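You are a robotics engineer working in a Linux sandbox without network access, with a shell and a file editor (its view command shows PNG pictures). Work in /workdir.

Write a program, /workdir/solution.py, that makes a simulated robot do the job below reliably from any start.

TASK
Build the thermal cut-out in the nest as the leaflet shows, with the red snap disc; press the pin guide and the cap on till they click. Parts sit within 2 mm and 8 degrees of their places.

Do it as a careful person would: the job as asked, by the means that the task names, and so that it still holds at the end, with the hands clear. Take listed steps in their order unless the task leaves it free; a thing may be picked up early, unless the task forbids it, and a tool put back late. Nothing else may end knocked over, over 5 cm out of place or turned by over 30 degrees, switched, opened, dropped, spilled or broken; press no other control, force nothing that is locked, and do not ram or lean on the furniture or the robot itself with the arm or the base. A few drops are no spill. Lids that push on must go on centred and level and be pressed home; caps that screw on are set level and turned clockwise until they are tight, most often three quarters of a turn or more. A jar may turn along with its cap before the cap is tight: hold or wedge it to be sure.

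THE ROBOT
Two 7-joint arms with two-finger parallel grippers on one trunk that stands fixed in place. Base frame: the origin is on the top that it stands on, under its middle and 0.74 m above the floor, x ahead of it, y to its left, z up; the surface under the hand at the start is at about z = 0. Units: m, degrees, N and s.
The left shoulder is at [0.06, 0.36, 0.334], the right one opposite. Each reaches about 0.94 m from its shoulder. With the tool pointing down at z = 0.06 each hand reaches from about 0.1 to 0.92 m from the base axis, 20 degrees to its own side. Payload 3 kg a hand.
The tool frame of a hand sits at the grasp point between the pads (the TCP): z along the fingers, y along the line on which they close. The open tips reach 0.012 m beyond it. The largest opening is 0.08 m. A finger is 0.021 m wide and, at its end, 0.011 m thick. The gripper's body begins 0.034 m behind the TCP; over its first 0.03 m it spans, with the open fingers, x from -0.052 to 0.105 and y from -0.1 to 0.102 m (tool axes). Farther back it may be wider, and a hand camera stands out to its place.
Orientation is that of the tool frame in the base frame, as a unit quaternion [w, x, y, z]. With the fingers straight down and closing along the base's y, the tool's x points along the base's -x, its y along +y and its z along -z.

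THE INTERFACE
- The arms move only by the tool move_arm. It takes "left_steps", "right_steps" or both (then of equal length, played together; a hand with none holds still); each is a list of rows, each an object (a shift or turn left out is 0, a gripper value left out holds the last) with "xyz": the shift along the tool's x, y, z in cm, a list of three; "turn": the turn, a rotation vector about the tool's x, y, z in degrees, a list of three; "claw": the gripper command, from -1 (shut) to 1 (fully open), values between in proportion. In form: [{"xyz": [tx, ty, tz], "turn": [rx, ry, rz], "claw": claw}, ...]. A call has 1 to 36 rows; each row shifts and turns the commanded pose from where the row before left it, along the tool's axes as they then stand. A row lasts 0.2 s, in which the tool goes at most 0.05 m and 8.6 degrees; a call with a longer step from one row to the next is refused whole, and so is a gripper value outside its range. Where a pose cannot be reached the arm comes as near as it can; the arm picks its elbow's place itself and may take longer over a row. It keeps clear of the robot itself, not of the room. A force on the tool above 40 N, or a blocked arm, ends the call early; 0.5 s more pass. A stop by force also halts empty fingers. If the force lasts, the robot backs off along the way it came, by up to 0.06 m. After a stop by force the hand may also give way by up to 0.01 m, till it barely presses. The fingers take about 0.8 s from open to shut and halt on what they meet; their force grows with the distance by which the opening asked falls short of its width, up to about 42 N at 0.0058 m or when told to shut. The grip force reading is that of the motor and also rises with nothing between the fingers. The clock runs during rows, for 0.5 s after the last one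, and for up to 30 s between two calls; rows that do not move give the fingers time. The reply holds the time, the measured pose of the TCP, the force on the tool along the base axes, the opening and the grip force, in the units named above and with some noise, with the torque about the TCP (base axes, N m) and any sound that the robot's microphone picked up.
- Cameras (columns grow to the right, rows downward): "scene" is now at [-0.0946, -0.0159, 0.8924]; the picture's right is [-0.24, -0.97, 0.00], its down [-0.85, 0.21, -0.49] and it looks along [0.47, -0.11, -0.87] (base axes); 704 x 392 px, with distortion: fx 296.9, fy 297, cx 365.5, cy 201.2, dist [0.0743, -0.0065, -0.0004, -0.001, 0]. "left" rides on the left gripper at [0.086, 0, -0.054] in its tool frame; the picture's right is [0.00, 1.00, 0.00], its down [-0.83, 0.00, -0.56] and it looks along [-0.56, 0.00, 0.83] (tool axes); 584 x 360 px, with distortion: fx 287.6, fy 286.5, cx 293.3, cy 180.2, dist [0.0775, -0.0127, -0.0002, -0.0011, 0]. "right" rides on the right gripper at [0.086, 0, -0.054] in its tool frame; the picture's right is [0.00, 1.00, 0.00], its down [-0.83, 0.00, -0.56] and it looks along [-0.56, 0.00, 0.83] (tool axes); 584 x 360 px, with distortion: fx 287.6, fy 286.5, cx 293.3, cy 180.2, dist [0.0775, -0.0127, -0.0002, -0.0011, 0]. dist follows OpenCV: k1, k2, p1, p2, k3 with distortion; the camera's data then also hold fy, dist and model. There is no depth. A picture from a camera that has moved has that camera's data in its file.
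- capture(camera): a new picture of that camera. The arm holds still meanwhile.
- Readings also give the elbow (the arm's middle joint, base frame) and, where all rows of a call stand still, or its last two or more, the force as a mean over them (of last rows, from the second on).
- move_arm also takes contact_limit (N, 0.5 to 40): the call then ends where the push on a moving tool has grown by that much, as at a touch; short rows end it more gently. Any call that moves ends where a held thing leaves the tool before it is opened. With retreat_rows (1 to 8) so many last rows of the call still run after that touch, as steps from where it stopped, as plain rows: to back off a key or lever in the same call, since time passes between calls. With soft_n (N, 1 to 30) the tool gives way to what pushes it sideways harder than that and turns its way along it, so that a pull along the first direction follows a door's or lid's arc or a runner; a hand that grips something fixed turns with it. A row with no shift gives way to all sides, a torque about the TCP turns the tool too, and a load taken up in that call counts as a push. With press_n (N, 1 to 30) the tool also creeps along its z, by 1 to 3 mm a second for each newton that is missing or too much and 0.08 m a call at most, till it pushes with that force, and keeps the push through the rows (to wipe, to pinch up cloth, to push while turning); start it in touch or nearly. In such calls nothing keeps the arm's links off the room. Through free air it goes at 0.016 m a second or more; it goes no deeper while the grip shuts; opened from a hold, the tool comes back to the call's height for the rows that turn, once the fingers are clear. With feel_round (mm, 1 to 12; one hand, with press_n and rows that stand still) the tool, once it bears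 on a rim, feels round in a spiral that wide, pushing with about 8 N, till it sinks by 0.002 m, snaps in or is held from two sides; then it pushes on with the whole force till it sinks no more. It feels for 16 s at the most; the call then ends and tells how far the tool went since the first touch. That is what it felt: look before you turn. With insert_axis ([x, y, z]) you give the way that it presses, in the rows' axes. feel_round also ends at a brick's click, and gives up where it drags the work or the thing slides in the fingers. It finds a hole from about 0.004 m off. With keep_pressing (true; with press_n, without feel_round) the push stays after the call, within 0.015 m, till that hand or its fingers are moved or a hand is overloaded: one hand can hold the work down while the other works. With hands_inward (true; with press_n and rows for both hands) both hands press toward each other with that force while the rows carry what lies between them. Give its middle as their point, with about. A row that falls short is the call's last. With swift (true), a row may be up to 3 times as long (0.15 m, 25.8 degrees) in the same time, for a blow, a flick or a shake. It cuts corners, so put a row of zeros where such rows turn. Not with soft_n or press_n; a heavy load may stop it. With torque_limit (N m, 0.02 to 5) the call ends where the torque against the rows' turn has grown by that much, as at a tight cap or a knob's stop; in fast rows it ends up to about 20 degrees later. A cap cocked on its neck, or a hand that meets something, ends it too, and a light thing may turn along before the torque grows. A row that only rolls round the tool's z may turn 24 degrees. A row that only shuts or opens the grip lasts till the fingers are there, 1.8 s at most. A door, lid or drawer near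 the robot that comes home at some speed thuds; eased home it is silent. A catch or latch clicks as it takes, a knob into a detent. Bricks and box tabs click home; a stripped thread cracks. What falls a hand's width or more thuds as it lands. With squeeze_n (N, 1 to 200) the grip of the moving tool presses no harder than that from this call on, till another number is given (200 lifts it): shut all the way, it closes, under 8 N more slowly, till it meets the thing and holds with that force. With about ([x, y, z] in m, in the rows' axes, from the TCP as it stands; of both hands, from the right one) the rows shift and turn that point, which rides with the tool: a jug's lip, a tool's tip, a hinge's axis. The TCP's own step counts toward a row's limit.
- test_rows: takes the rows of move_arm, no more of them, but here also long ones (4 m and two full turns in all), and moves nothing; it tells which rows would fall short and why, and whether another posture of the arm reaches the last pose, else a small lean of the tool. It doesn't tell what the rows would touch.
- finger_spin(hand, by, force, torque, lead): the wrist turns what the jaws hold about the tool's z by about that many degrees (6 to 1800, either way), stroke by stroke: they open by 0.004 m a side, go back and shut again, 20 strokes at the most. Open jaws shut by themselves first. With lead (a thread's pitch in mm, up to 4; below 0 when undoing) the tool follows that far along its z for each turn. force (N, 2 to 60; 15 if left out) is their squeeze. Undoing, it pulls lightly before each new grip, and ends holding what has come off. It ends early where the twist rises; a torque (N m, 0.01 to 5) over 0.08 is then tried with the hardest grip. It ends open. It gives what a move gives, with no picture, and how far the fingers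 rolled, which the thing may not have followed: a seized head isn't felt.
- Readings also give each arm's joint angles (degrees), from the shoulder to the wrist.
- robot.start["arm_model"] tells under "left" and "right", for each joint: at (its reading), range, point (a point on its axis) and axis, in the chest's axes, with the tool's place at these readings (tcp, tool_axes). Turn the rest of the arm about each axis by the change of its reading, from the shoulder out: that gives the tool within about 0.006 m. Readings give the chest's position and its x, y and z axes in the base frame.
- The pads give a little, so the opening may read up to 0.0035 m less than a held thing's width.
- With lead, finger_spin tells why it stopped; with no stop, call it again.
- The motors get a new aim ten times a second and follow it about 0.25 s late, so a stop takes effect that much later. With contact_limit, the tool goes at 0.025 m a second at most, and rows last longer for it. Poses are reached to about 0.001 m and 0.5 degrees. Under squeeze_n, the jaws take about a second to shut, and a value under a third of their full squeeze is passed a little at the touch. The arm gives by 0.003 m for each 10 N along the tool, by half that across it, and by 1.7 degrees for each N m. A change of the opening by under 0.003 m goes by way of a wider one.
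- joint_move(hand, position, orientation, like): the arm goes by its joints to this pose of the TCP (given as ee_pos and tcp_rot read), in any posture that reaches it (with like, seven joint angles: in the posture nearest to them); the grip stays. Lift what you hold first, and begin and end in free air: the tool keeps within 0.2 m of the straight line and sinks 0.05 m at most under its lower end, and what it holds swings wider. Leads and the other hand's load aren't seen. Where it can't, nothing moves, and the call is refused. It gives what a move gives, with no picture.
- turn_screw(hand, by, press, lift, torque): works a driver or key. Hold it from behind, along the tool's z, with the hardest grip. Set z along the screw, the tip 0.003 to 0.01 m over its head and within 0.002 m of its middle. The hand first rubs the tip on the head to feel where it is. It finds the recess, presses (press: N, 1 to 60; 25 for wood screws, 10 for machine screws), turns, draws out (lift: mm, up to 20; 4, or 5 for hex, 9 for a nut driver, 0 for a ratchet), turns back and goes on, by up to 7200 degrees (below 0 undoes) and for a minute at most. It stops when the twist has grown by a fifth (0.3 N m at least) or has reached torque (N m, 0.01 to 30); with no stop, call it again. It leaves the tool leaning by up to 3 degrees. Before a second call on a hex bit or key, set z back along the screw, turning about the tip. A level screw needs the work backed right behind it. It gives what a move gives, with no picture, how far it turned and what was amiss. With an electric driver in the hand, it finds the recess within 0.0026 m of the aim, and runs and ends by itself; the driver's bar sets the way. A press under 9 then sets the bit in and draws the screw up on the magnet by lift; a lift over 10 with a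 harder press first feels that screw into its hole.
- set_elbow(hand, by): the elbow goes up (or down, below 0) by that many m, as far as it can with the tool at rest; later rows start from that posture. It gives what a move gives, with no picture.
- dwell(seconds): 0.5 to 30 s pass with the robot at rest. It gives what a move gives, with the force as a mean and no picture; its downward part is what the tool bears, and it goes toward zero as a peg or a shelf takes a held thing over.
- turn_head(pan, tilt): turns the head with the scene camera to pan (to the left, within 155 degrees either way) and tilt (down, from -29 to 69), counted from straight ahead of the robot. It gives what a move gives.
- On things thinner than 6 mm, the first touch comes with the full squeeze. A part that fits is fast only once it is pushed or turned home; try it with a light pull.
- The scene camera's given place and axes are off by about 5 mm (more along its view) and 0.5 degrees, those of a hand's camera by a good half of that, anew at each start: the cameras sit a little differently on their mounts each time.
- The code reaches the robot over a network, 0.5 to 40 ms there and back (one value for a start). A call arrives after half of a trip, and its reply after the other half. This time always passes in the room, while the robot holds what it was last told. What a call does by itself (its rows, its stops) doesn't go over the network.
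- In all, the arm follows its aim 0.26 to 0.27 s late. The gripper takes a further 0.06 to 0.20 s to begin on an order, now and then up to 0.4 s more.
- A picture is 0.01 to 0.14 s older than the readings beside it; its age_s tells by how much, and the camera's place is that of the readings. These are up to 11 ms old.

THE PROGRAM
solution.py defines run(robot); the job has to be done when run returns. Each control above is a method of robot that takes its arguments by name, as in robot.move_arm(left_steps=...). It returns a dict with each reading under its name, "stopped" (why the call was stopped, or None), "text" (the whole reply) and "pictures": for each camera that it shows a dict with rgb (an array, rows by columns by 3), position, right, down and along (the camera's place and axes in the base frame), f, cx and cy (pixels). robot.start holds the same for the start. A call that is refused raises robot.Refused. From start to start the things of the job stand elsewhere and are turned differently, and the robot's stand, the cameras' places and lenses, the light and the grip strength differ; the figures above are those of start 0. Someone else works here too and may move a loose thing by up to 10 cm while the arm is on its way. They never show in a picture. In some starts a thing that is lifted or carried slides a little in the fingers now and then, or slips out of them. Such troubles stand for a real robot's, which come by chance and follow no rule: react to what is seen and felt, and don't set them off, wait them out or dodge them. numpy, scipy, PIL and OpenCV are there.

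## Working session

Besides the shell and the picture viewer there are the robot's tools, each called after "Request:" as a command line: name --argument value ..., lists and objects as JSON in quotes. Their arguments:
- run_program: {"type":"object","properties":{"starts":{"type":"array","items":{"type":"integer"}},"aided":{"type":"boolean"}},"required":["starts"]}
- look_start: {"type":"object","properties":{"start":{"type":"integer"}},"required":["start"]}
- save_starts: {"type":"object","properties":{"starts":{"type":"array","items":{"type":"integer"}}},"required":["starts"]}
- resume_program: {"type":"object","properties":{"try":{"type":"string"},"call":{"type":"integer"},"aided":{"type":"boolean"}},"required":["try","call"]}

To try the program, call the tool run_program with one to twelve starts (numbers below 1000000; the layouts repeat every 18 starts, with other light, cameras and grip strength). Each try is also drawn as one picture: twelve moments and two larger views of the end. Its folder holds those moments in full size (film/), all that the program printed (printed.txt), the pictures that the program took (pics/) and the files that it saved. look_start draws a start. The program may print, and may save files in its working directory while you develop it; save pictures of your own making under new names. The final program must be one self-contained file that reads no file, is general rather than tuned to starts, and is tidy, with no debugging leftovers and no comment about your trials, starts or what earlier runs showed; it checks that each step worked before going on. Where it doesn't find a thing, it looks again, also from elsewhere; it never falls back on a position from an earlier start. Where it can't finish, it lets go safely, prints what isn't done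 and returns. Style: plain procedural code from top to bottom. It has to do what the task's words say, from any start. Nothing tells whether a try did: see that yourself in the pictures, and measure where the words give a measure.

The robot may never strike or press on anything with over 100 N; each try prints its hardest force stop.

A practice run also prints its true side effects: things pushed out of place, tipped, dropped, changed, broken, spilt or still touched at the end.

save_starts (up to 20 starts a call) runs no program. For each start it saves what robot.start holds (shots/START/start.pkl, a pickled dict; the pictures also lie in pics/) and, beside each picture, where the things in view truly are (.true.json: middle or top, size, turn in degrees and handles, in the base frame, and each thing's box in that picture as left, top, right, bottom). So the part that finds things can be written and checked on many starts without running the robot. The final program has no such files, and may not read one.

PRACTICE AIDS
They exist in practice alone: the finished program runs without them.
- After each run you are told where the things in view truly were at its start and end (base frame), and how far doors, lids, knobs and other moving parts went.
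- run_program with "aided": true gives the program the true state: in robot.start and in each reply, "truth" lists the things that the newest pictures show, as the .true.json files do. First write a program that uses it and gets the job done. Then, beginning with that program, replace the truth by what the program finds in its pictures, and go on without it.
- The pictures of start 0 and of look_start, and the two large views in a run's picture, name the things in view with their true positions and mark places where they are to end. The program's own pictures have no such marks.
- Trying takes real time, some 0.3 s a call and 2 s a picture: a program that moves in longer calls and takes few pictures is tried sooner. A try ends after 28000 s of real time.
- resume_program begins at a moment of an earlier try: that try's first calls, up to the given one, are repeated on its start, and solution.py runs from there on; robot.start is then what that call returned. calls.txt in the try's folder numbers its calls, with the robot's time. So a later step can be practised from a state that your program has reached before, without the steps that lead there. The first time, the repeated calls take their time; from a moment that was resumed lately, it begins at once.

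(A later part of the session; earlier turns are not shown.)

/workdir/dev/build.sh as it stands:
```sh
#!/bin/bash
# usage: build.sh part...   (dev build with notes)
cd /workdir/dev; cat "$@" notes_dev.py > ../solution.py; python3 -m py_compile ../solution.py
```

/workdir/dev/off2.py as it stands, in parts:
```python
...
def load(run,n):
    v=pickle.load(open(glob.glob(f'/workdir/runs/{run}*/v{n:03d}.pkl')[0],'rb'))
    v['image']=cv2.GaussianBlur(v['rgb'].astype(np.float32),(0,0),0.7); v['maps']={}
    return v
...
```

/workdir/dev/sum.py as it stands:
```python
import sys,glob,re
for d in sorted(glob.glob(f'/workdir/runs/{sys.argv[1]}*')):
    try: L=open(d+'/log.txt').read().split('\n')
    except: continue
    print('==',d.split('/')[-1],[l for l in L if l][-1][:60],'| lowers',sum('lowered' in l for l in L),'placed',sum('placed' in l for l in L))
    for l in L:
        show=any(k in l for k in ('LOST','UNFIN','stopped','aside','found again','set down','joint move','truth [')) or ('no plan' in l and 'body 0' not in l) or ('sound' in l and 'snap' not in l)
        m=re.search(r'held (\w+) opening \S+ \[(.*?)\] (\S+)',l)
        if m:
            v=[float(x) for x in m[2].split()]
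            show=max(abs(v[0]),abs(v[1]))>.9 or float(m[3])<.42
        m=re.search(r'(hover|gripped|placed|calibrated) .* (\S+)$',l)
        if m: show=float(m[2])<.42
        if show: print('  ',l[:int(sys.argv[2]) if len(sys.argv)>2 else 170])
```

```bash
cd /workdir; for s in 1 2 4 5; do echo == $s; grep -A1 " held " runs/014_start$s/log.txt | grep -v "^--" | paste - - | sed -E 's/\[[0-9]+ [0-9]+s [0-9]+w\]//2' | cut -c1-190; done; grep -A2 "LOST" runs/014_start5/log.txt | grep "truth \[" | cut -c1-700; sed -n '/^\[59[0-9] /p' runs/014_start4/log.txt | cut -c1-200; grep -n "\"tilt\|'tilt" -r runs/014_start5/printed.txt | head -3
```

```text
== 1
[114 152s 270w] held body opening 39.30 [-0.67  0.06  0.    0.    0.    0.06] 0.29	    truth body [ 0.08  0.65 -4.3 ] tilt 0 yaw -0.13
[143 179s 312w] held body opening 39.40 [ 2.79  0.06  0.01  0.   -0.    0.83] 0.26	    truth body [-0.88 -0.01 -4.6 ] tilt 1 yaw -0.17
[186 217s 373w] held body opening 39.30 [-0.16  0.18  0.   -0.    0.   -0.38] 0.47	    truth body [ 0.09  0.04 -0.4 ] tilt 1 yaw -0.34
[356 311s 604w] held terminal opening 11.00 [ 0.15  0.89 -0.    0.   -0.   -6.15] 0.38	    truth terminal [ 0.84  0.   -0.48] tilt 2 yaw 1.80
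[523 431s 779w] held terminal opening 11.00 [-1.81  0.91  0.01  0.    0.   -5.5 ] 0.37	    truth terminal [ 1.02 -0.19 -0.12] tilt 0 yaw 1.83
== 2
[135 190s 293w] held body opening 39.00 [ 0.09 -0.04  0.01 -0.   -0.    0.21] 0.58	    truth body [0.87 0.03 0.3 ] tilt 0 yaw 0.21
[171 226s 343w] held terminal opening 11.00 [-0.14 -0.31  0.   -0.   -0.    4.2 ] 0.26	    truth terminal [ 0.95 -0.4  -7.33] tilt 5 yaw -0.10
[202 259s 383w] held terminal opening 10.90 [ 0.03  0.06  0.    0.   -0.    0.16] 0.61	    truth terminal [-0.29 -0.92 -0.11] tilt 0 yaw 0.06
[273 333s 470w] held terminal opening 10.80 [-0.63 -0.02  0.   -0.   -0.   -0.16] 0.65	    truth terminal [-0.16  0.38 -0.23] tilt 2 yaw -0.33
[308 371s 513w] held bridge opening 7.20 [-0.27 -0.16 -0.   -0.    0.   -0.19] 0.77	    truth bridge [ 0.07 -0.78 -0.2 ] tilt 0 yaw -0.16
[343 404s 555w] held guide opening 39.00 [-0.03  0.02 -0.   -0.    0.    0.09] 0.67	    truth guide [0.43 0.22 0.15] tilt 0 yaw -0.06
[385 447s 606w] held disc opening 28.50 [ 0.05 -0.09  0.    0.    0.   -0.  ] 0.70	    truth disc [-0.36  0.7   0.  ] tilt 0 yaw 0.32
[423 486s 652w] held cap opening 40.00 [ 0.2  0.3  0.  -0.  -0.   0. ] 0.63	    truth cap [ 0.23 -0.55  0.2 ] tilt 0 yaw -0.45
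== 4
[357 215s 583w] held body opening 38.70 [-0.05 -0.07  0.   -0.    0.    0.23] 0.66	    truth body [-0.46 -0.21 -0.  ] tilt 0 yaw 0.32
[393 260s 637w] held terminal opening 10.70 [-1.83  0.87 -0.    0.   -0.   -6.52] 0.35	    truth terminal [0.83 0.55 0.03] tilt 0 yaw 0.78
[421 287s 669w] held terminal opening 10.60 [-2.49  0.81 -0.   -0.   -0.   -4.24] 0.37	    truth terminal [ 1.28 -0.23 -0.17] tilt 0 yaw 2.74
[450 316s 705w] held terminal opening 10.60 [-0.7  -0.05  0.    0.    0.   -0.38] 0.44	    truth terminal [1.26 0.5  0.25] tilt 0 yaw 0.59
[523 401s 809w] held terminal opening 10.80 [-0.33 -0.1   0.   -0.    0.    0.25] 0.55	    truth terminal [ 1.22  0.55 -0.45] tilt 0 yaw 0.59
[561 444s 858w] held bridge opening 6.60 [-0.08  0.29  0.   -0.    0.   -0.48] 0.67	    truth bridge [ 1.28  0.17 -0.  ] tilt 0 yaw 0.19
[637 538s 1000w]    stopped: stopped in row 10 (left hand): the held thing left the tool; the commanded pose is now the measured one	    sound: heard thud
== 5
[102 143s 237w]    stopped: stopped in row 7 (right hand): the held thing left the tool; the commanded pose is now the measured one	 LOST body 0.00 [269.2  133.5   55.2  123.54   0.23]
[150 210s 338w] held body opening 38.90 [ 0.08 -0.11 -0.    0.   -0.    0.05] 0.67	    truth body [ 0.45 -0.17  0.2 ] tilt 0 yaw 0.04
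[189 249s 387w] held terminal opening 10.90 [ 0.76 -0.05  0.   -0.   -0.   -0.6 ] 0.57	    truth terminal [-0.01  0.38  0.25] tilt 0 yaw 0.10
[222 287s 431w] held terminal opening 11.10 [-0.62 -0.11  0.    0.    0.   -0.63] 0.40	    truth terminal [ 1.83  0.12 -0.84] tilt 2 yaw -0.06
[275 344s 497w] held bridge opening 6.70 [-0.08  0.12  0.   -0.   -0.   -0.58] 0.71	    truth bridge [ 0.77  0.69 -0.1 ] tilt 1 yaw 0.18
[380 462s 640w]    stopped: stopped in row 7 (left hand): the held thing left the tool; the commanded pose is now the measured one	 LOST bridge 0.00 [263.4   33.5   68.1  -90.97   0.26]
[431 520s 711w] held bridge opening 6.70 [-0.21 -0.04 -0.    0.   -0.   -0.53] 0.71	    truth bridge [ 0.49  0.66 -0.5 ] tilt 1 yaw 0.08
[496 566s 793w] held guide opening 45.70 [-0.02  0.11  0.    0.    0.    0.1 ] 0.68	    truth guide [-0.15  0.15  0.35] tilt 0 yaw -0.39
[534 609s 845w] held disc opening 28.80 [-0.17  0.08  0.   -0.    0.   -0.  ] 0.78	    truth disc [-1.22 -0.49  0.1 ] tilt 0 yaw -0.24
[573 657s 898w] held cap opening 39.70 [0.03 0.17 0.   0.   0.   0.  ] 0.70	    truth cap [ 0.55 -0.57  0.21] tilt 0 yaw 0.41
[105 146s 241w]    truth [('ceramic body', [0.287, 0.237, 0.012], 0, 150.0), ('terminal block', [0.317, -0.06, 0.007], 0, 34.0), ('terminal block', [0.383, -0.166, 0.007], 0, 153.0), ('contact bridge', [0.267, 0.125, 0.007], 0, -108.0), ('red snap disc', [0.181, 0.059, 0.004], 0, -180.0), ('pin guide', [0.104, -0.055, 0.006], 0, 17.0), ('sensing cap', [0.268, -0.131, 0.006], 0, -44.0), ('blue snap disc', [0.37, -0.03, 0.004], 0, 90.0)]
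[383 464s 642w]    truth [('ceramic body', [0.25, 0.01, 0.028], 0, 90.0), ('terminal block', [0.25, 0.031, 0.029], 0, 90.0), ('terminal block', [0.25, -0.012, 0.029], 0, -90.0), ('contact bridge', [0.321, 0.131, 0.007], 0, -104.0), ('red snap disc', [0.181, 0.059, 0.004], 0, -180.0), ('pin guide', [0.104, -0.055, 0.006], 0, 17.0), ('sensing cap', [0.268, -0.131, 0.006], 0, -44.0), ('blue snap disc', [0.37, -0.03, 0.004], 0, 90.0)]
[592 481s 895w]    settled 3 [ 0.42  0.28 -0.1  -0.33  0.09 -0.2 ]
[595 484s 900w] gripped guide opening 38.70 in hand [ 0.23 -0.31  0.2  -0.33 -0.09 -0.11] 0.58
[597 489s 907w] LOST guide 34.80 [249.9   11.3   66.3  -90.4    0.65]
```

```bash
cd /workdir; cat > dev/t8.py <<'E'
import sys,glob,pickle,cv2,numpy as np
# t8.py zoom run:n run:n ...   zoom 0 = whole picture, 1 = around the fingers
z=int(sys.argv[1]); ims=[]
for a in sys.argv[2:]:
    run,n=a.split(':'); n=int(n)
    run=run.replace('_','_start')
    v=pickle.load(open(glob.glob(f'/workdir/runs/{run}/v{n:03d}.pkl')[0],'rb'))
    im=v['rgb'].copy(); h,w=im.shape[:2]
    if z: im=cv2.resize((255*(im[h-170:,w//2-95:w//2+95]/255.)**.75).astype(np.uint8),(380,340),interpolation=cv2.INTER_CUBIC)
    else: im=cv2.resize(im,(520,320))
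    cv2.putText(im,a,(5,20),0,0.6,(255,255,0),2); ims.append(im)
c=4 if z else 3
while len(ims)%c: ims.append(0*ims[0])
cv2.imwrite('/workdir/m1.png',np.vstack([np.hstack(ims[i:i+c]) for i in range(0,len(ims),c)])[...,::-1])
E
python3 dev/t8.py 1 014_1:114 014_1:143 014_1:356 014_1:518 014_1:523 014_2:171 014_4:393 014_4:421 014_4:600 014_5:222 014_5:383 014_4:486
```

```text
(no output)
```

View /workdir/m1.png

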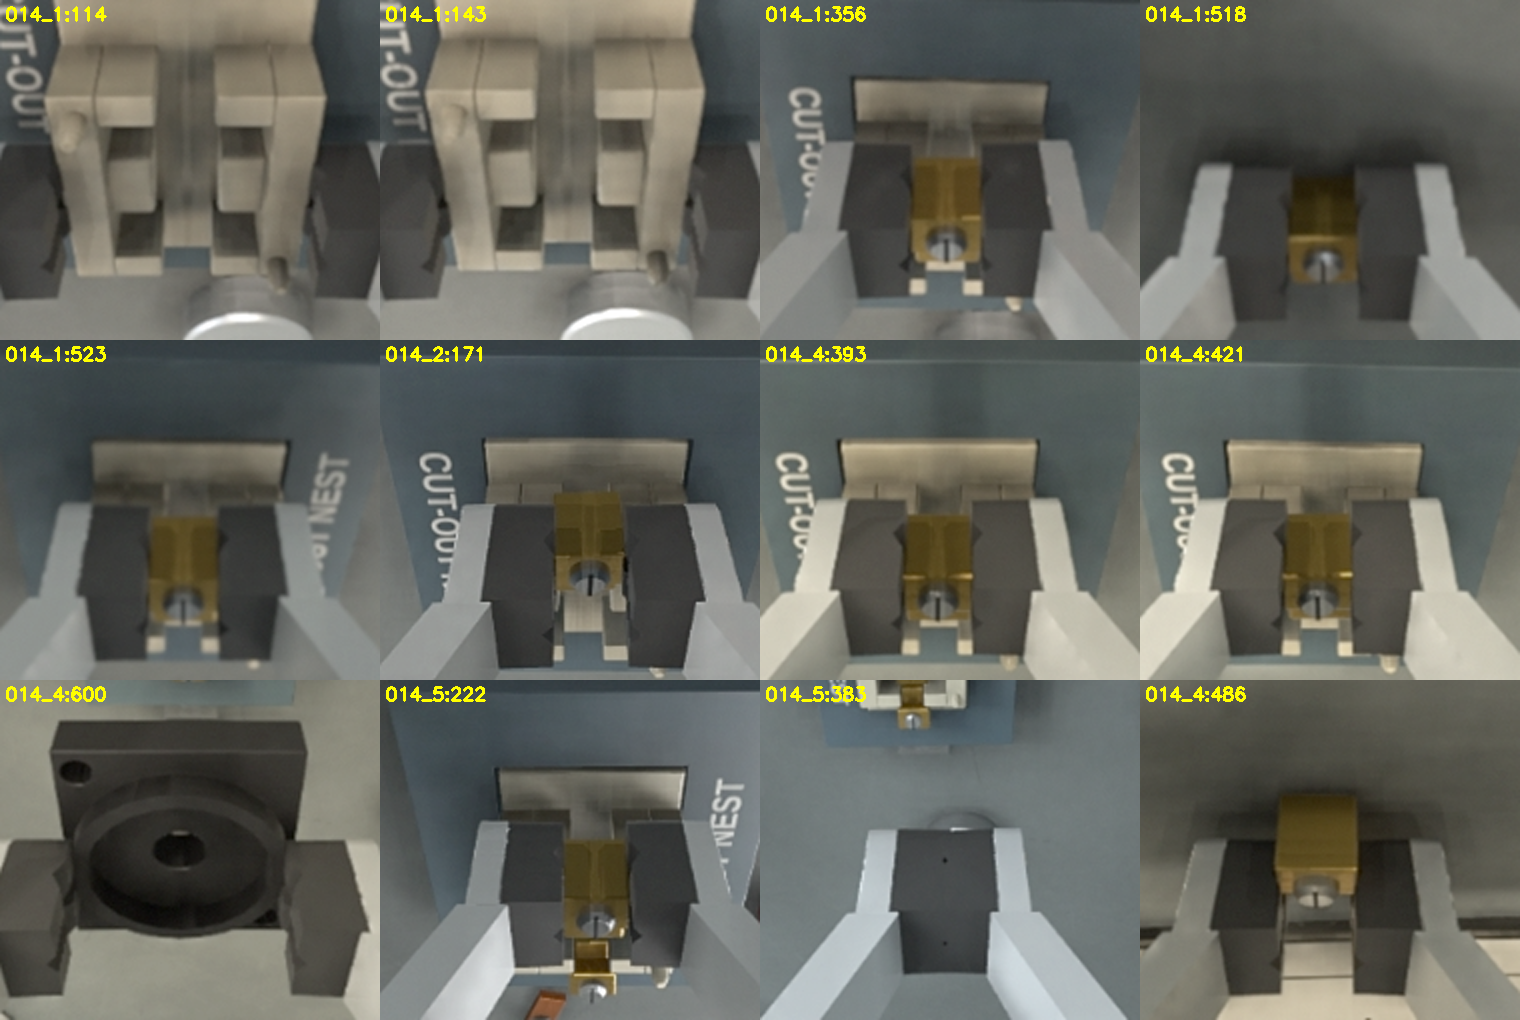

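```bash
cd /workdir
f(){ sed -n "/^\[$2 /,/^\[$3 /p" runs/014_start$1/log.txt | grep " test " | sed -E 's/^\[[^]]*\] +test //; s/short by [0-9.]+ m and [0-9.]+ degrees//; s/(left|right) hand would fall short: rows? [0-9, to-]*//; s/row [0-9]+: //g' | cut -c1-150 | sort | uniq -c | sort -rn | head -$4; }
echo start1 terminal; f 1 202 300 6; echo stuck; f 1 524 653 4; echo start4 body; f 4 90 303 6; echo start8; f 8 200 825 10; grep -v " test \|settled" runs/014_start1/log.txt | sed -n '/^\[326 /,$p' | cut -c1-150 | grep -v lowered; grep -A3 "^52[4-6] " runs/014_start1/replies.txt | cut -c1-500; grep "right_joint" runs/014_start1/replies.txt | tail -28 | awk 'NR%3==0'
```

```text
start1 terminal
     22 right (the arm would meet the robot's body; ; no clear posture reaches the last pose from here)
     18 left (the arm would meet the other arm; ; no clear posture reaches the last pose from here)
     10 left (the arm would meet the other arm; ; no clear posture reaches the last pose from here; it does
      8 right (the arm would meet the robot's body; ; no clear posture reaches the last pose from here; it doe
      6 right (the arm would meet the robot's body; ; no clear posture reaches the last pose from here; it 
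      6 left (the arm would meet the robot's body; ; no clear posture reaches the last pose from here)
stuck
     36 right (joint 4 at its end (1 is at the shoulder); ; another posture of the arm reaches the la
     28 right (joint 4 at its end (1 is at the shoulder); ; another posture of the arm reaches the
     26 right (joint 4 at its end (1 is at the shoulder); ; another posture of the arm reaches the last pose)
     19 right (joint 4 at its end (1 is at the shoulder); ; another posture of the arm reaches the last 
start4 body
     59 right (the arm would meet the other arm; ; no clear posture reaches the last pose from here)
     58 left (the arm would meet the robot's body; ; no clear posture reaches the last pose from here)
     21 right (the arm would meet the robot's body; ; no clear posture reaches the last pose from here)
      8 right (the arm would meet the other arm; ; no clear posture reaches the last pose from here; it does w
      8 left (the arm would meet the robot's body; ; no clear posture reaches the last pose from here; it does
      8 left (joint 4 at its end (1 is at the shoulder); ; no clear posture reaches the last pose from here
start8
[326 280s 567w] set down terminal [-0.84  0.89  0.1   0.18  0.14  0.06]
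[333 288s 576w] plan terminal left grip yaw -101.63 place yaw -89.69 cost 0.98
[338 294s 583w]    seen terminal [ 179.32 -129.45    0.     78.54    0.  ] moved 0.87 score 0.63 0.63
[338 294s 583w]    seen cap [ 267.64 -105.93    0.     -0.      0.  ] moved 1.80 score 0.74 0.74
[343 298s 588w] hover terminal [ 179.66 -129.76    0.     78.86    0.  ] [-0.23 -0.39  0.    0.    0.    0.32] 0.69
[351 306s 597w] gripped terminal opening 11.00 in hand [-0.76 -0.15 -0.14 -0.11  0.23 -1.91] 0.61
[356 311s 604w] held terminal opening 11.00 [ 0.15  0.89 -0.    0.   -0.   -6.15] 0.38
[356 311s 604w]    truth terminal [ 0.84  0.   -0.48] tilt 2 yaw 1.80
[356 311s 604w] carrier [ 0.24 -0.18  0.    0.    0.    0.09] 0.69
[489 397s 740w] set down terminal [-0.47 -1.02 -1.   -0.34 -0.05 -0.07]
[495 404s 747w] plan terminal right grip yaw 18.11 place yaw 90.31 cost 1.06
[500 408s 753w]    seen terminal [ 360.52 -110.73    0.   -161.25    0.  ] moved 0.89 score 0.63 0.63
[500 408s 754w]    seen spare disc [369.97 -29.82   0.    -0.     0.  ] moved 0.16 score 0.73 0.73
[505 413s 758w] hover terminal [ 361.06 -110.34    0.   -161.25    0.  ] [-0.64 -0.2   0.    0.    0.    0.01] 0.62
[518 425s 771w] gripped terminal opening 11.00 in hand [-0.51  0.06 -0.53  0.1  -0.13 -1.61] 0.39
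[523 431s 779w] held terminal opening 11.00 [-1.81  0.91  0.01  0.    0.   -5.5 ] 0.37
[523 431s 779w]    truth terminal [ 1.02 -0.19 -0.12] tilt 0 yaw 1.83
[653 438s 868w] UNFINISHED there is no place to put the terminal down
[666 447s 876w] joint move right [138.7, 4.3, -54.4, 173.7, 43.1, 5.1, -0.6]
[666 447s 877w]    now [138.7, 4.3, -54.4, 173.7, 43.1, 5.1, -0.6]
[666 447s 877w] end
524 test_rows {'right_steps': 3}
right hand would fall short: row 3 (row 3: the arm would meet the robot's body; short by 0.021 m and 0.0 degrees; another posture of the arm reaches the last pose)
525 test_rows {'right_steps': 4}
every row is in reach
526 move_arm {'right_steps': 12}
time_s: 438.3
left_ee_pos: [0.355, 0.4214, 0.36]
left_tcp_rot: [0.002, -0.001, 1.0, -0.003]
right_joint angles: [-31.3, -49.1, 16.6, 155.3, 13.0, 73.0, -23.9]
right_joint angles: [-31.2, -49.2, 16.6, 155.3, 13.0, 73.0, -23.9]
right_joint angles: [-7.2, 17.6, 37.3, 155.6, -45.9, 14.9, 55.1]
right_joint angles: [-1.3, 21.6, 30.0, 153.2, -53.5, 13.3, 61.1]
right_joint angles: [3.9, 25.2, 23.8, 151.0, -60.3, 11.3, 66.8]
right_joint angles: [2.8, 25.3, 25.0, 150.9, -58.5, 11.9, 64.5]
right_joint angles: [3.7, 24.9, 24.1, 151.1, -59.3, 11.4, 65.9]
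right_joint angles: [-6.0, 23.5, 54.5, 152.9, -55.7, 22.8, 8.0]
right_joint angles: [119.1, 9.5, -30.5, 169.5, 64.8, 5.3, -17.6]
```

```bash
cd /workdir; ls; ls dev runs; wc -l dev/p*.py dev/notes_dev.py solution.py; cat dev/b.sh
```

```text
__pycache__
dev
m1.png
m2.png
m3.png
o1.txt
o2.txt
ov.py
ov0.png
ov1.png
ov2.png
pics
r1.pkl
r2.pkl
runs
shots
solution.py
start0
dev:
b.sh
base.py
build.sh
crop.py
e1.py
e2.py
e3.py
e4.py
e5.py
e6.py
e7.py
fitdim.py
mont.py
notes_dev.py
off.py
off2.py
p0_head.py
p1_vision.py
p2_find.py
p3_robot.py
p4_calib.py
p4_routes.py
p5_task.py
sum.py
t1.py
t2.py
t3.py
t3b.py
t4.py
t5.py
t6.py
t7.py
t8.py
t9.py

runs:
002_start1
003_start1
004_start0
005_start0
006_start18
006_start19
006_start20
006_start21
006_start22
006_start23
007_start24
007_start25
007_start26
007_start27
007_start28
007_start29
007_start30
007_start31
007_start32
007_start33
007_start34
007_start35
008_start0
009_start0
010_start0
011_start0
012_start0
013_start0
014_start1
014_start2
014_start3
014_start4
014_start5
014_start8
   133 dev/p0_head.py
   191 dev/p1_vision.py
   227 dev/p2_find.py
   129 dev/p3_robot.py
    21 dev/p4_calib.py
   190 dev/p4_routes.py
   371 dev/p5_task.py
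    57 dev/notes_dev.py
  1298 solution.py
  2617 total
#!/bin/bash
/workdir/dev/build.sh p0_head.py p1_vision.py p2_find.py p3_robot.py p4_routes.py p5_task.py
```

```bash
cd /workdir; cat dev/p0_head.py dev/p1_vision.py
```

```text
"""Assemble the thermal cut-out in its nest.

Order: ceramic body, two terminal blocks, contact bridge, pin guide, red snap disc, sensing cap.
Lengths are in mm and angles in degrees; a pose is a 4 x 4 matrix in the robot's base frame.
"""
import itertools

import cv2
import numpy as np
from scipy.spatial.transform import Rotation


# ---------------------------------------------------------------- geometry

def frame(position=(0, 0, 0), yaw=0.0):
    """A level pose."""
    return motion([*position, 0, 0, yaw])


def motion(step):
    """The pose given by a shift and a rotation vector."""
    pose = np.eye(4)
    pose[:3, :3] = Rotation.from_rotvec(step[3:6], degrees=True).as_matrix()
    pose[:3, 3] = step[:3]
    return pose


def difference(start, end):
    """Shift and rotation vector from one pose to another, in the axes of the first."""
    step = invert(start) @ end
    return np.r_[step[:3, 3], Rotation.from_matrix(step[:3, :3]).as_rotvec(degrees=True)]


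def invert(pose):
    return np.linalg.inv(pose)


def apply(pose, points):
    return np.asarray(points, float) @ pose[:3, :3].T + pose[:3, 3]


def shifted(pose, shift):
    """The pose moved along the base axes."""
    return frame(shift) @ pose


def yaw_of(pose):
    return np.degrees(np.arctan2(-pose[0, 1], pose[1, 1]))


def wrap(angle, period=360.0):
    return (angle + period / 2) % period - period / 2


def apart(pose, other):
    """Distance between two poses across the table."""
    return np.linalg.norm(pose[:2, 3] - other[:2, 3])


# ---------------------------------------------------------------- shapes of the parts

def box(x0, x1, y0, y1, z0, z1, solid=True):
    return solid, 'box', (min(x0, x1), max(x0, x1), min(y0, y1), max(y0, y1), z0, z1)


def cylinder(x, y, radius, z0, z1, solid=True):
    return solid, 'cylinder', (x, y, radius, z0, z1)


def half_body(s):
    return [box(-22.9, 22.9, s * 13.1, s * 19.9, 6, 18), box(-6.8, 6.8, s * 5.9, s * 12.6, 6, 15.7),
            box(17.1, 22.9, s * 4.7, s * 13.1, 6, 18), box(-17.1, -22.9, s * 4.7, s * 13.1, 6, 18),
            cylinder(s * 18.5, s * 16.1, 1.9, 18, 20.5)]


SHAPES = {
    'nest': [box(-55, 55, -40, 40, 0, 21), box(-34.8, 34.8, -20.8, 20.8, 16, 21, False)],
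    'body': [box(-33.9, 33.9, -19.9, 19.9, 0, 6)] + half_body(1) + half_body(-1),
    'terminal': [box(2.1, 11.9, -5.9, 5.9, 0, 12), box(-5.1, 2.1, -3.9, 3.9, 0, 6),
                 box(-11.9, -5.1, -5.9, 5.9, 0, 6), cylinder(7, 0, 3.4, 12, 14)],
    'bridge': [box(-15.9, 15.9, -4.9, 4.9, 0, 2.9), cylinder(0, 0, 3.9, 2.9, 12.8)],
    'guide': [box(-22.9, 22.9, -19.9, 19.9, 0, 8), cylinder(0, 0, 18.3, 8, 12.5),
              cylinder(0, 0, 15.5, 8, 12.5, False), cylinder(0, 0, 4.9, 0, 8, False),
              cylinder(18.5, 16.2, 2.6, 0, 8, False), cylinder(-18.5, -16.2, 2.6, 0, 8, False)],
    'disc': [cylinder(0, 0, 15, 0, 8), cylinder(0, 0, 10.4, 7, 8, False)],
    'cap': [cylinder(0, 0, 20.4, 0, 11.7)],
}
SHAPES['spare disc'] = SHAPES['disc']

# The turn after which a part looks the same again; 0 for a round one.
PERIOD = {'nest': 180, 'body': 180, 'terminal': 360, 'bridge': 180, 'guide': 180,
          'disc': 0, 'cap': 0, 'spare disc': 0}


def inside(shape, points):
    x, y, z = points[..., 0], points[..., 1], points[..., 2]
    result = np.zeros(x.shape, bool)
    for solid, form, d in shape:
        hit = (z > d[-2]) & (z < d[-1])
        if form == 'box':
            hit &= (x > d[0]) & (x < d[1]) & (y > d[2]) & (y < d[3])
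        else:
            hit &= (x - d[0]) ** 2 + (y - d[1]) ** 2 < d[2] ** 2
        result = result | hit if solid else result & ~hit
    return result


def creases(shape):
    """Points about 1 mm apart on the sharp edges of a shape, with the edges' directions."""
    axes, rows = np.eye(3), []
    for _, form, d in shape:
        if form == 'cylinder':
            angle = np.linspace(0, 2 * np.pi, 2 * int(3.2 * d[2]), endpoint=False)
            out = np.c_[np.cos(angle), np.sin(angle), 0 * angle]
            for z in d[3:]:
                rows.append(np.c_[out * d[2] + [d[0], d[1], z], np.cross(axes[2], out), out, 0 * out + axes[2]])
            continue
        limits = np.reshape(d, (3, 2))
        for a, b, c in ((0, 1, 2), (1, 2, 0), (2, 0, 1)):
            count = int(limits[a, 1] - limits[a, 0] - 1)
            for i, j in ((0, 0), (0, 1), (1, 0), (1, 1)):
                points = np.zeros((max(count, 0), 3))
                points[:, a] = limits[a].mean() + np.arange(len(points)) - (count - 1) / 2
                points[:, b], points[:, c] = limits[b, i], limits[c, j]
                rows.append(np.c_[points, np.tile(axes[[a, b, c]].ravel(), (len(points), 1))])
    rows = np.vstack(rows)
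    filled = sum(inside(shape, rows[:, :3] + i * rows[:, 6:9] + j * rows[:, 9:]).astype(int)
                 for i in (-0.15, 0.15) for j in (-0.15, 0.15))
    return rows[filled % 2 == 1, :6]


EDGES = {kind: creases(shape) for kind, shape in SHAPES.items()}


# ---------------------------------------------------------------- pictures and edge fitting

def camera_pose(picture):
    pose = frame(1000 * np.asarray(picture['position']))
    pose[:3, :3] = Rotation.from_matrix(np.c_[picture['right'], picture['down'], picture['along']]).as_matrix()
    return pose


def make_view(picture, camera):
    """A picture together with its camera's pose and lens."""
    return {'image': cv2.GaussianBlur(picture['rgb'].astype(np.float32), (0, 0), 0.7), 'camera': camera,
            'focal': np.array([picture['f'], picture.get('fy', picture['f'])]),
            'centre': np.array([picture['cx'], picture['cy']]),
            'distortion': picture.get('dist', np.zeros(5)), 'blockers': [], 'maps': {}}


def project(view, points, camera=None):
    local = apply(invert(view['camera'] if camera is None else camera), points)
    x, y = (np.clip(local[..., i] / np.maximum(local[..., 2], 1.0), -1.6, 1.6) for i in (0, 1))
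    k1, k2, p1, p2, k3 = view['distortion']
    r2 = x * x + y * y
    gain = 1 + r2 * (k1 + r2 * (k2 + r2 * k3))
    bent = np.stack([x * gain + 2 * p1 * x * y + p2 * (r2 + 2 * x * x),
                     y * gain + p1 * (r2 + 2 * y * y) + 2 * p2 * x * y], -1)
    return bent * view['focal'] + view['centre']


def in_picture(view, pixels, border=4):
    size = np.array(view['image'].shape[1::-1])
    return ((pixels >= border) & (pixels < size - 1 - border)).all(-1)


def sample(image, pixels):
    """Interpolated values of an image at a two-dimensional array of places."""
    pixels = pixels.astype(np.float32)
    return cv2.remap(image, pixels[..., 0], pixels[..., 1], cv2.INTER_LINEAR, borderMode=cv2.BORDER_REPLICATE)


def hidden(view, points, blockers):
    """Which points have one of the (shape, pose) pairs between them and the camera."""
    rays = view['camera'][:3, 3] - points
    rays /= np.linalg.norm(rays, axis=1)[:, None]
    result = np.zeros(len(points), bool)
    for shape, pose in blockers:
        back = invert(pose)
        steps = np.r_[np.arange(0.5, 12, 0.8), np.arange(12, 64, 2.0)]
        result |= inside(shape, apply(back, points)[:, None] + (rays @ pose[:3, :3])[:, None] * steps[:, None]).any(1)
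    return result


def behind_fingers(view, points):
    """Which points the camera cannot see because of its own hand's fingers."""
    eye = apply(invert(view['tool']), view['camera'][:3, 3])
    rays = apply(invert(view['tool']), points) - eye
    rays[np.abs(rays) < 1e-6] = 1e-6
    result = np.zeros(points.shape[:-1], bool)
    for low, high in view['fingers']:
        a, b = (low - eye) / rays, (high - eye) / rays
        enter, leave = np.minimum(a, b).max(-1), np.maximum(a, b).min(-1)
        result |= (enter < leave) & (enter < 1)
    return result


def visible_edges(view, kind, pose, stride=1):
    """The visible edge points of a part (in its own frame), their pixels and the edges' normals there."""
    edges = EDGES[kind][::stride]
    points = apply(pose, edges[:, :3])
    pixels = project(view, points)
    keep = in_picture(view, pixels) & ~behind_fingers(view, points)
    keep[keep] = ~hidden(view, points[keep], [(SHAPES[kind], pose)] + view['blockers'])
    edges, pixels = edges[keep], pixels[keep]
    along = project(view, apply(pose, edges[:, :3] + 0.1 * edges[:, 3:])) - pixels
    along /= np.linalg.norm(along, axis=1)[:, None] + 1e-9
    return edges[:, :3], pixels, np.c_[-along[:, 1], along[:, 0]]


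def millimetres_per_pixel(view, pose):
    return np.linalg.norm(view['camera'][:3, 3] - pose[:3, 3]) / view['focal'][0]


def edge_maps(view, blur):
    """How clearly each pixel lies on an edge, for eight directions of the edge's normal."""
    if blur not in view['maps']:
        image = np.log(view['image'] + 20)
        if blur > 1:
            image = cv2.GaussianBlur(image, (0, 0), 0.5 * blur)
        gx, gy = (cv2.Sobel(image, cv2.CV_32F, *order) * blur / 8 for order in ((1, 0), (0, 1)))
        xx, xy, yy = (gx * gx).sum(2), (gx * gy).sum(2), (gy * gy).sum(2)
        across = [np.sqrt(np.maximum(np.cos(a) ** 2 * xx + np.sin(2 * a) * xy + np.sin(a) ** 2 * yy, 0))
                  for a in np.arange(8) * np.pi / 8]
        across = np.array(across, np.float32)
        strength = np.maximum(across - np.roll(across, 4, axis=0), 0)
        view['maps'][blur] = strength / (strength + 0.06)
    return view['maps'][blur]


def search(view, kind, pose, reach, turn, keep=3):
    """The best matches for a part within a reach and a turn of the given pose, on a grid."""
    scale = millimetres_per_pixel(view, pose)
    blur = int(np.clip(round(1.0 / scale), 1, 3))
    maps, step = edge_maps(view, blur), scale * blur
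    line = np.arange(-np.ceil(reach / step), np.ceil(reach / step) + 1) * step
    shifts = np.stack(np.meshgrid(line, line), -1).reshape(-1, 2)
    radius = np.linalg.norm(EDGES[kind][:, :2], axis=1).max()
    turn = min(turn, PERIOD[kind] / 2)
    yaws = np.linspace(-turn, turn, 1 + 2 * int(np.ceil(np.radians(turn) * radius / (1.6 * step))))
    found = []
    for yaw in yaws:
        turned = pose @ frame(yaw=yaw)
        points, pixels, normals = visible_edges(view, kind, turned, 1 + len(EDGES[kind]) // 320)
        if len(points) < 15:
            continue
        points = apply(turned, points)
        slope = np.stack([project(view, points + axis) - pixels for axis in np.eye(3)[:2]])
        places = np.rint(pixels + np.tensordot(shifts, slope, 1)).astype(int)
        direction = np.rint(np.arctan2(normals[:, 1], normals[:, 0]) / (np.pi / 8)).astype(int) % 8
        scores = maps[direction, places[..., 1].clip(0, maps.shape[1] - 1),
                      places[..., 0].clip(0, maps.shape[2] - 1)].mean(1)
        found.append((scores.max(), yaw, shifted(turned, [*shifts[scores.argmax()], 0])))
    best = []
    for score, yaw, candidate in sorted(found, key=lambda f: -f[0]):
        if len(best) < keep and score > 0.7 * max(f[0] for f in found) and all(abs(wrap(yaw - other, PERIOD[kind])) > 20 for other, _ in best):
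            best.append((yaw, candidate))
    return [candidate for _, candidate in best]


def match_edges(view, kind, pose, reach):
    """Pairs the model's visible edge points with the picture's edges within a reach in pixels."""
    points, pixels, normals = visible_edges(view, kind, pose)
    if len(points) == 0:
        return points, pixels, normals, np.zeros(0), np.zeros(0)
    steps = np.arange(-reach - 1, reach + 1.01, 0.25)
    lines = pixels[:, None] + steps[:, None] * normals[:, None]
    along = np.c_[normals[:, 1], -normals[:, 0]][:, None]
    profiles = [sample(view['image'], lines + k * along) for k in (-1, 0, 1)]
    profile = sum(profiles) / 3
    slope = np.linalg.norm(profile[:, 6:] - profile[:, :-6], axis=2)
    sideways = np.linalg.norm(profiles[2] - profiles[0], axis=2)[:, 3:-3]
    contrast = np.maximum(slope - 0.5 * sideways, 0) / (profile[:, 3:-3].mean(2) + 20)
    peaks = (slope[:, 1:-1] >= slope[:, :-2]) & (slope[:, 1:-1] > slope[:, 2:])
    merit = peaks * np.sqrt(contrast[:, 1:-1]) * np.exp(-0.5 * (steps[4:-4] / (0.6 * reach)) ** 2)
    row, best = np.arange(len(points)), merit.argmax(1) + 1
    before, peak, after = slope[row, best - 1], slope[row, best], slope[row, best + 1]
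    offset = steps[best + 3] + 0.25 * np.clip((before - after) / (2 * (before - 2 * peak + after) - 1e-9), -0.5, 0.5)
    weight = (merit.max(1) > 0) * contrast[row, best] ** 2 / (contrast[row, best] ** 2 + 0.08 ** 2)
    return points, pixels + offset[:, None] * normals, normals, weight, offset


def robust_step(residuals, weights, sigmas, so_far, width):
    """One Gauss-Newton step that discounts outliers; sigmas tell how far each unknown may be from its start."""
    size = len(sigmas)
    base = residuals(np.zeros(size))
    slope = np.stack([(residuals(0.01 * axis) - base) / 0.01 for axis in np.eye(size)], 1)
    prior, step = np.diag(1 / np.square(sigmas)), np.zeros(size)
    for _ in range(6):
        trust = weights / (1 + ((base + slope @ step) / width) ** 2)
        step = -np.linalg.solve(slope.T @ (slope * trust[:, None]) + prior, slope.T @ (trust * base) + prior @ so_far)
    return step


def edge_score(view, kind, pose):
    """The share of a part's visible edges that the picture bears out at this pose."""
    _, _, _, weight, offset = match_edges(view, kind, pose, 2)
    return float(np.sum(weight * np.exp(-0.5 * (offset / 0.8) ** 2)) / max(len(weight), 30))


def refine(view, kind, pose, sigmas=None, reaches=(4, 3, 2, 2)):
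    """Fits a part's pose to the picture's edges. By default the part stays level at its height."""
    if sigmas is None:
        sigmas = (20, 20, 0, 0, 0, 20 if PERIOD[kind] else 0)
    free = np.eye(6)[np.flatnonzero(sigmas)]
    total = np.zeros(len(free))
    for reach in reaches:
        points, targets, normals, weights, _ = match_edges(view, kind, pose, reach)
        if weights.sum() < 5:
            break

        def residuals(step):
            return ((project(view, apply(pose @ motion(step @ free), points)) - targets) * normals).sum(1)

        step = robust_step(residuals, weights, free @ sigmas, total, 0.25 * reach)
        pose, total = pose @ motion(step @ free), total + step
    return pose, edge_score(view, kind, pose)


def locate(view, kind, pose, reach, turn):
    """Pose and score of the best fit of a level part near the given pose."""
    fits = [refine(view, kind, start) for start in search(view, kind, pose, reach, turn)]
    return max(fits, key=lambda fit: fit[1], default=(pose, 0.0))
```

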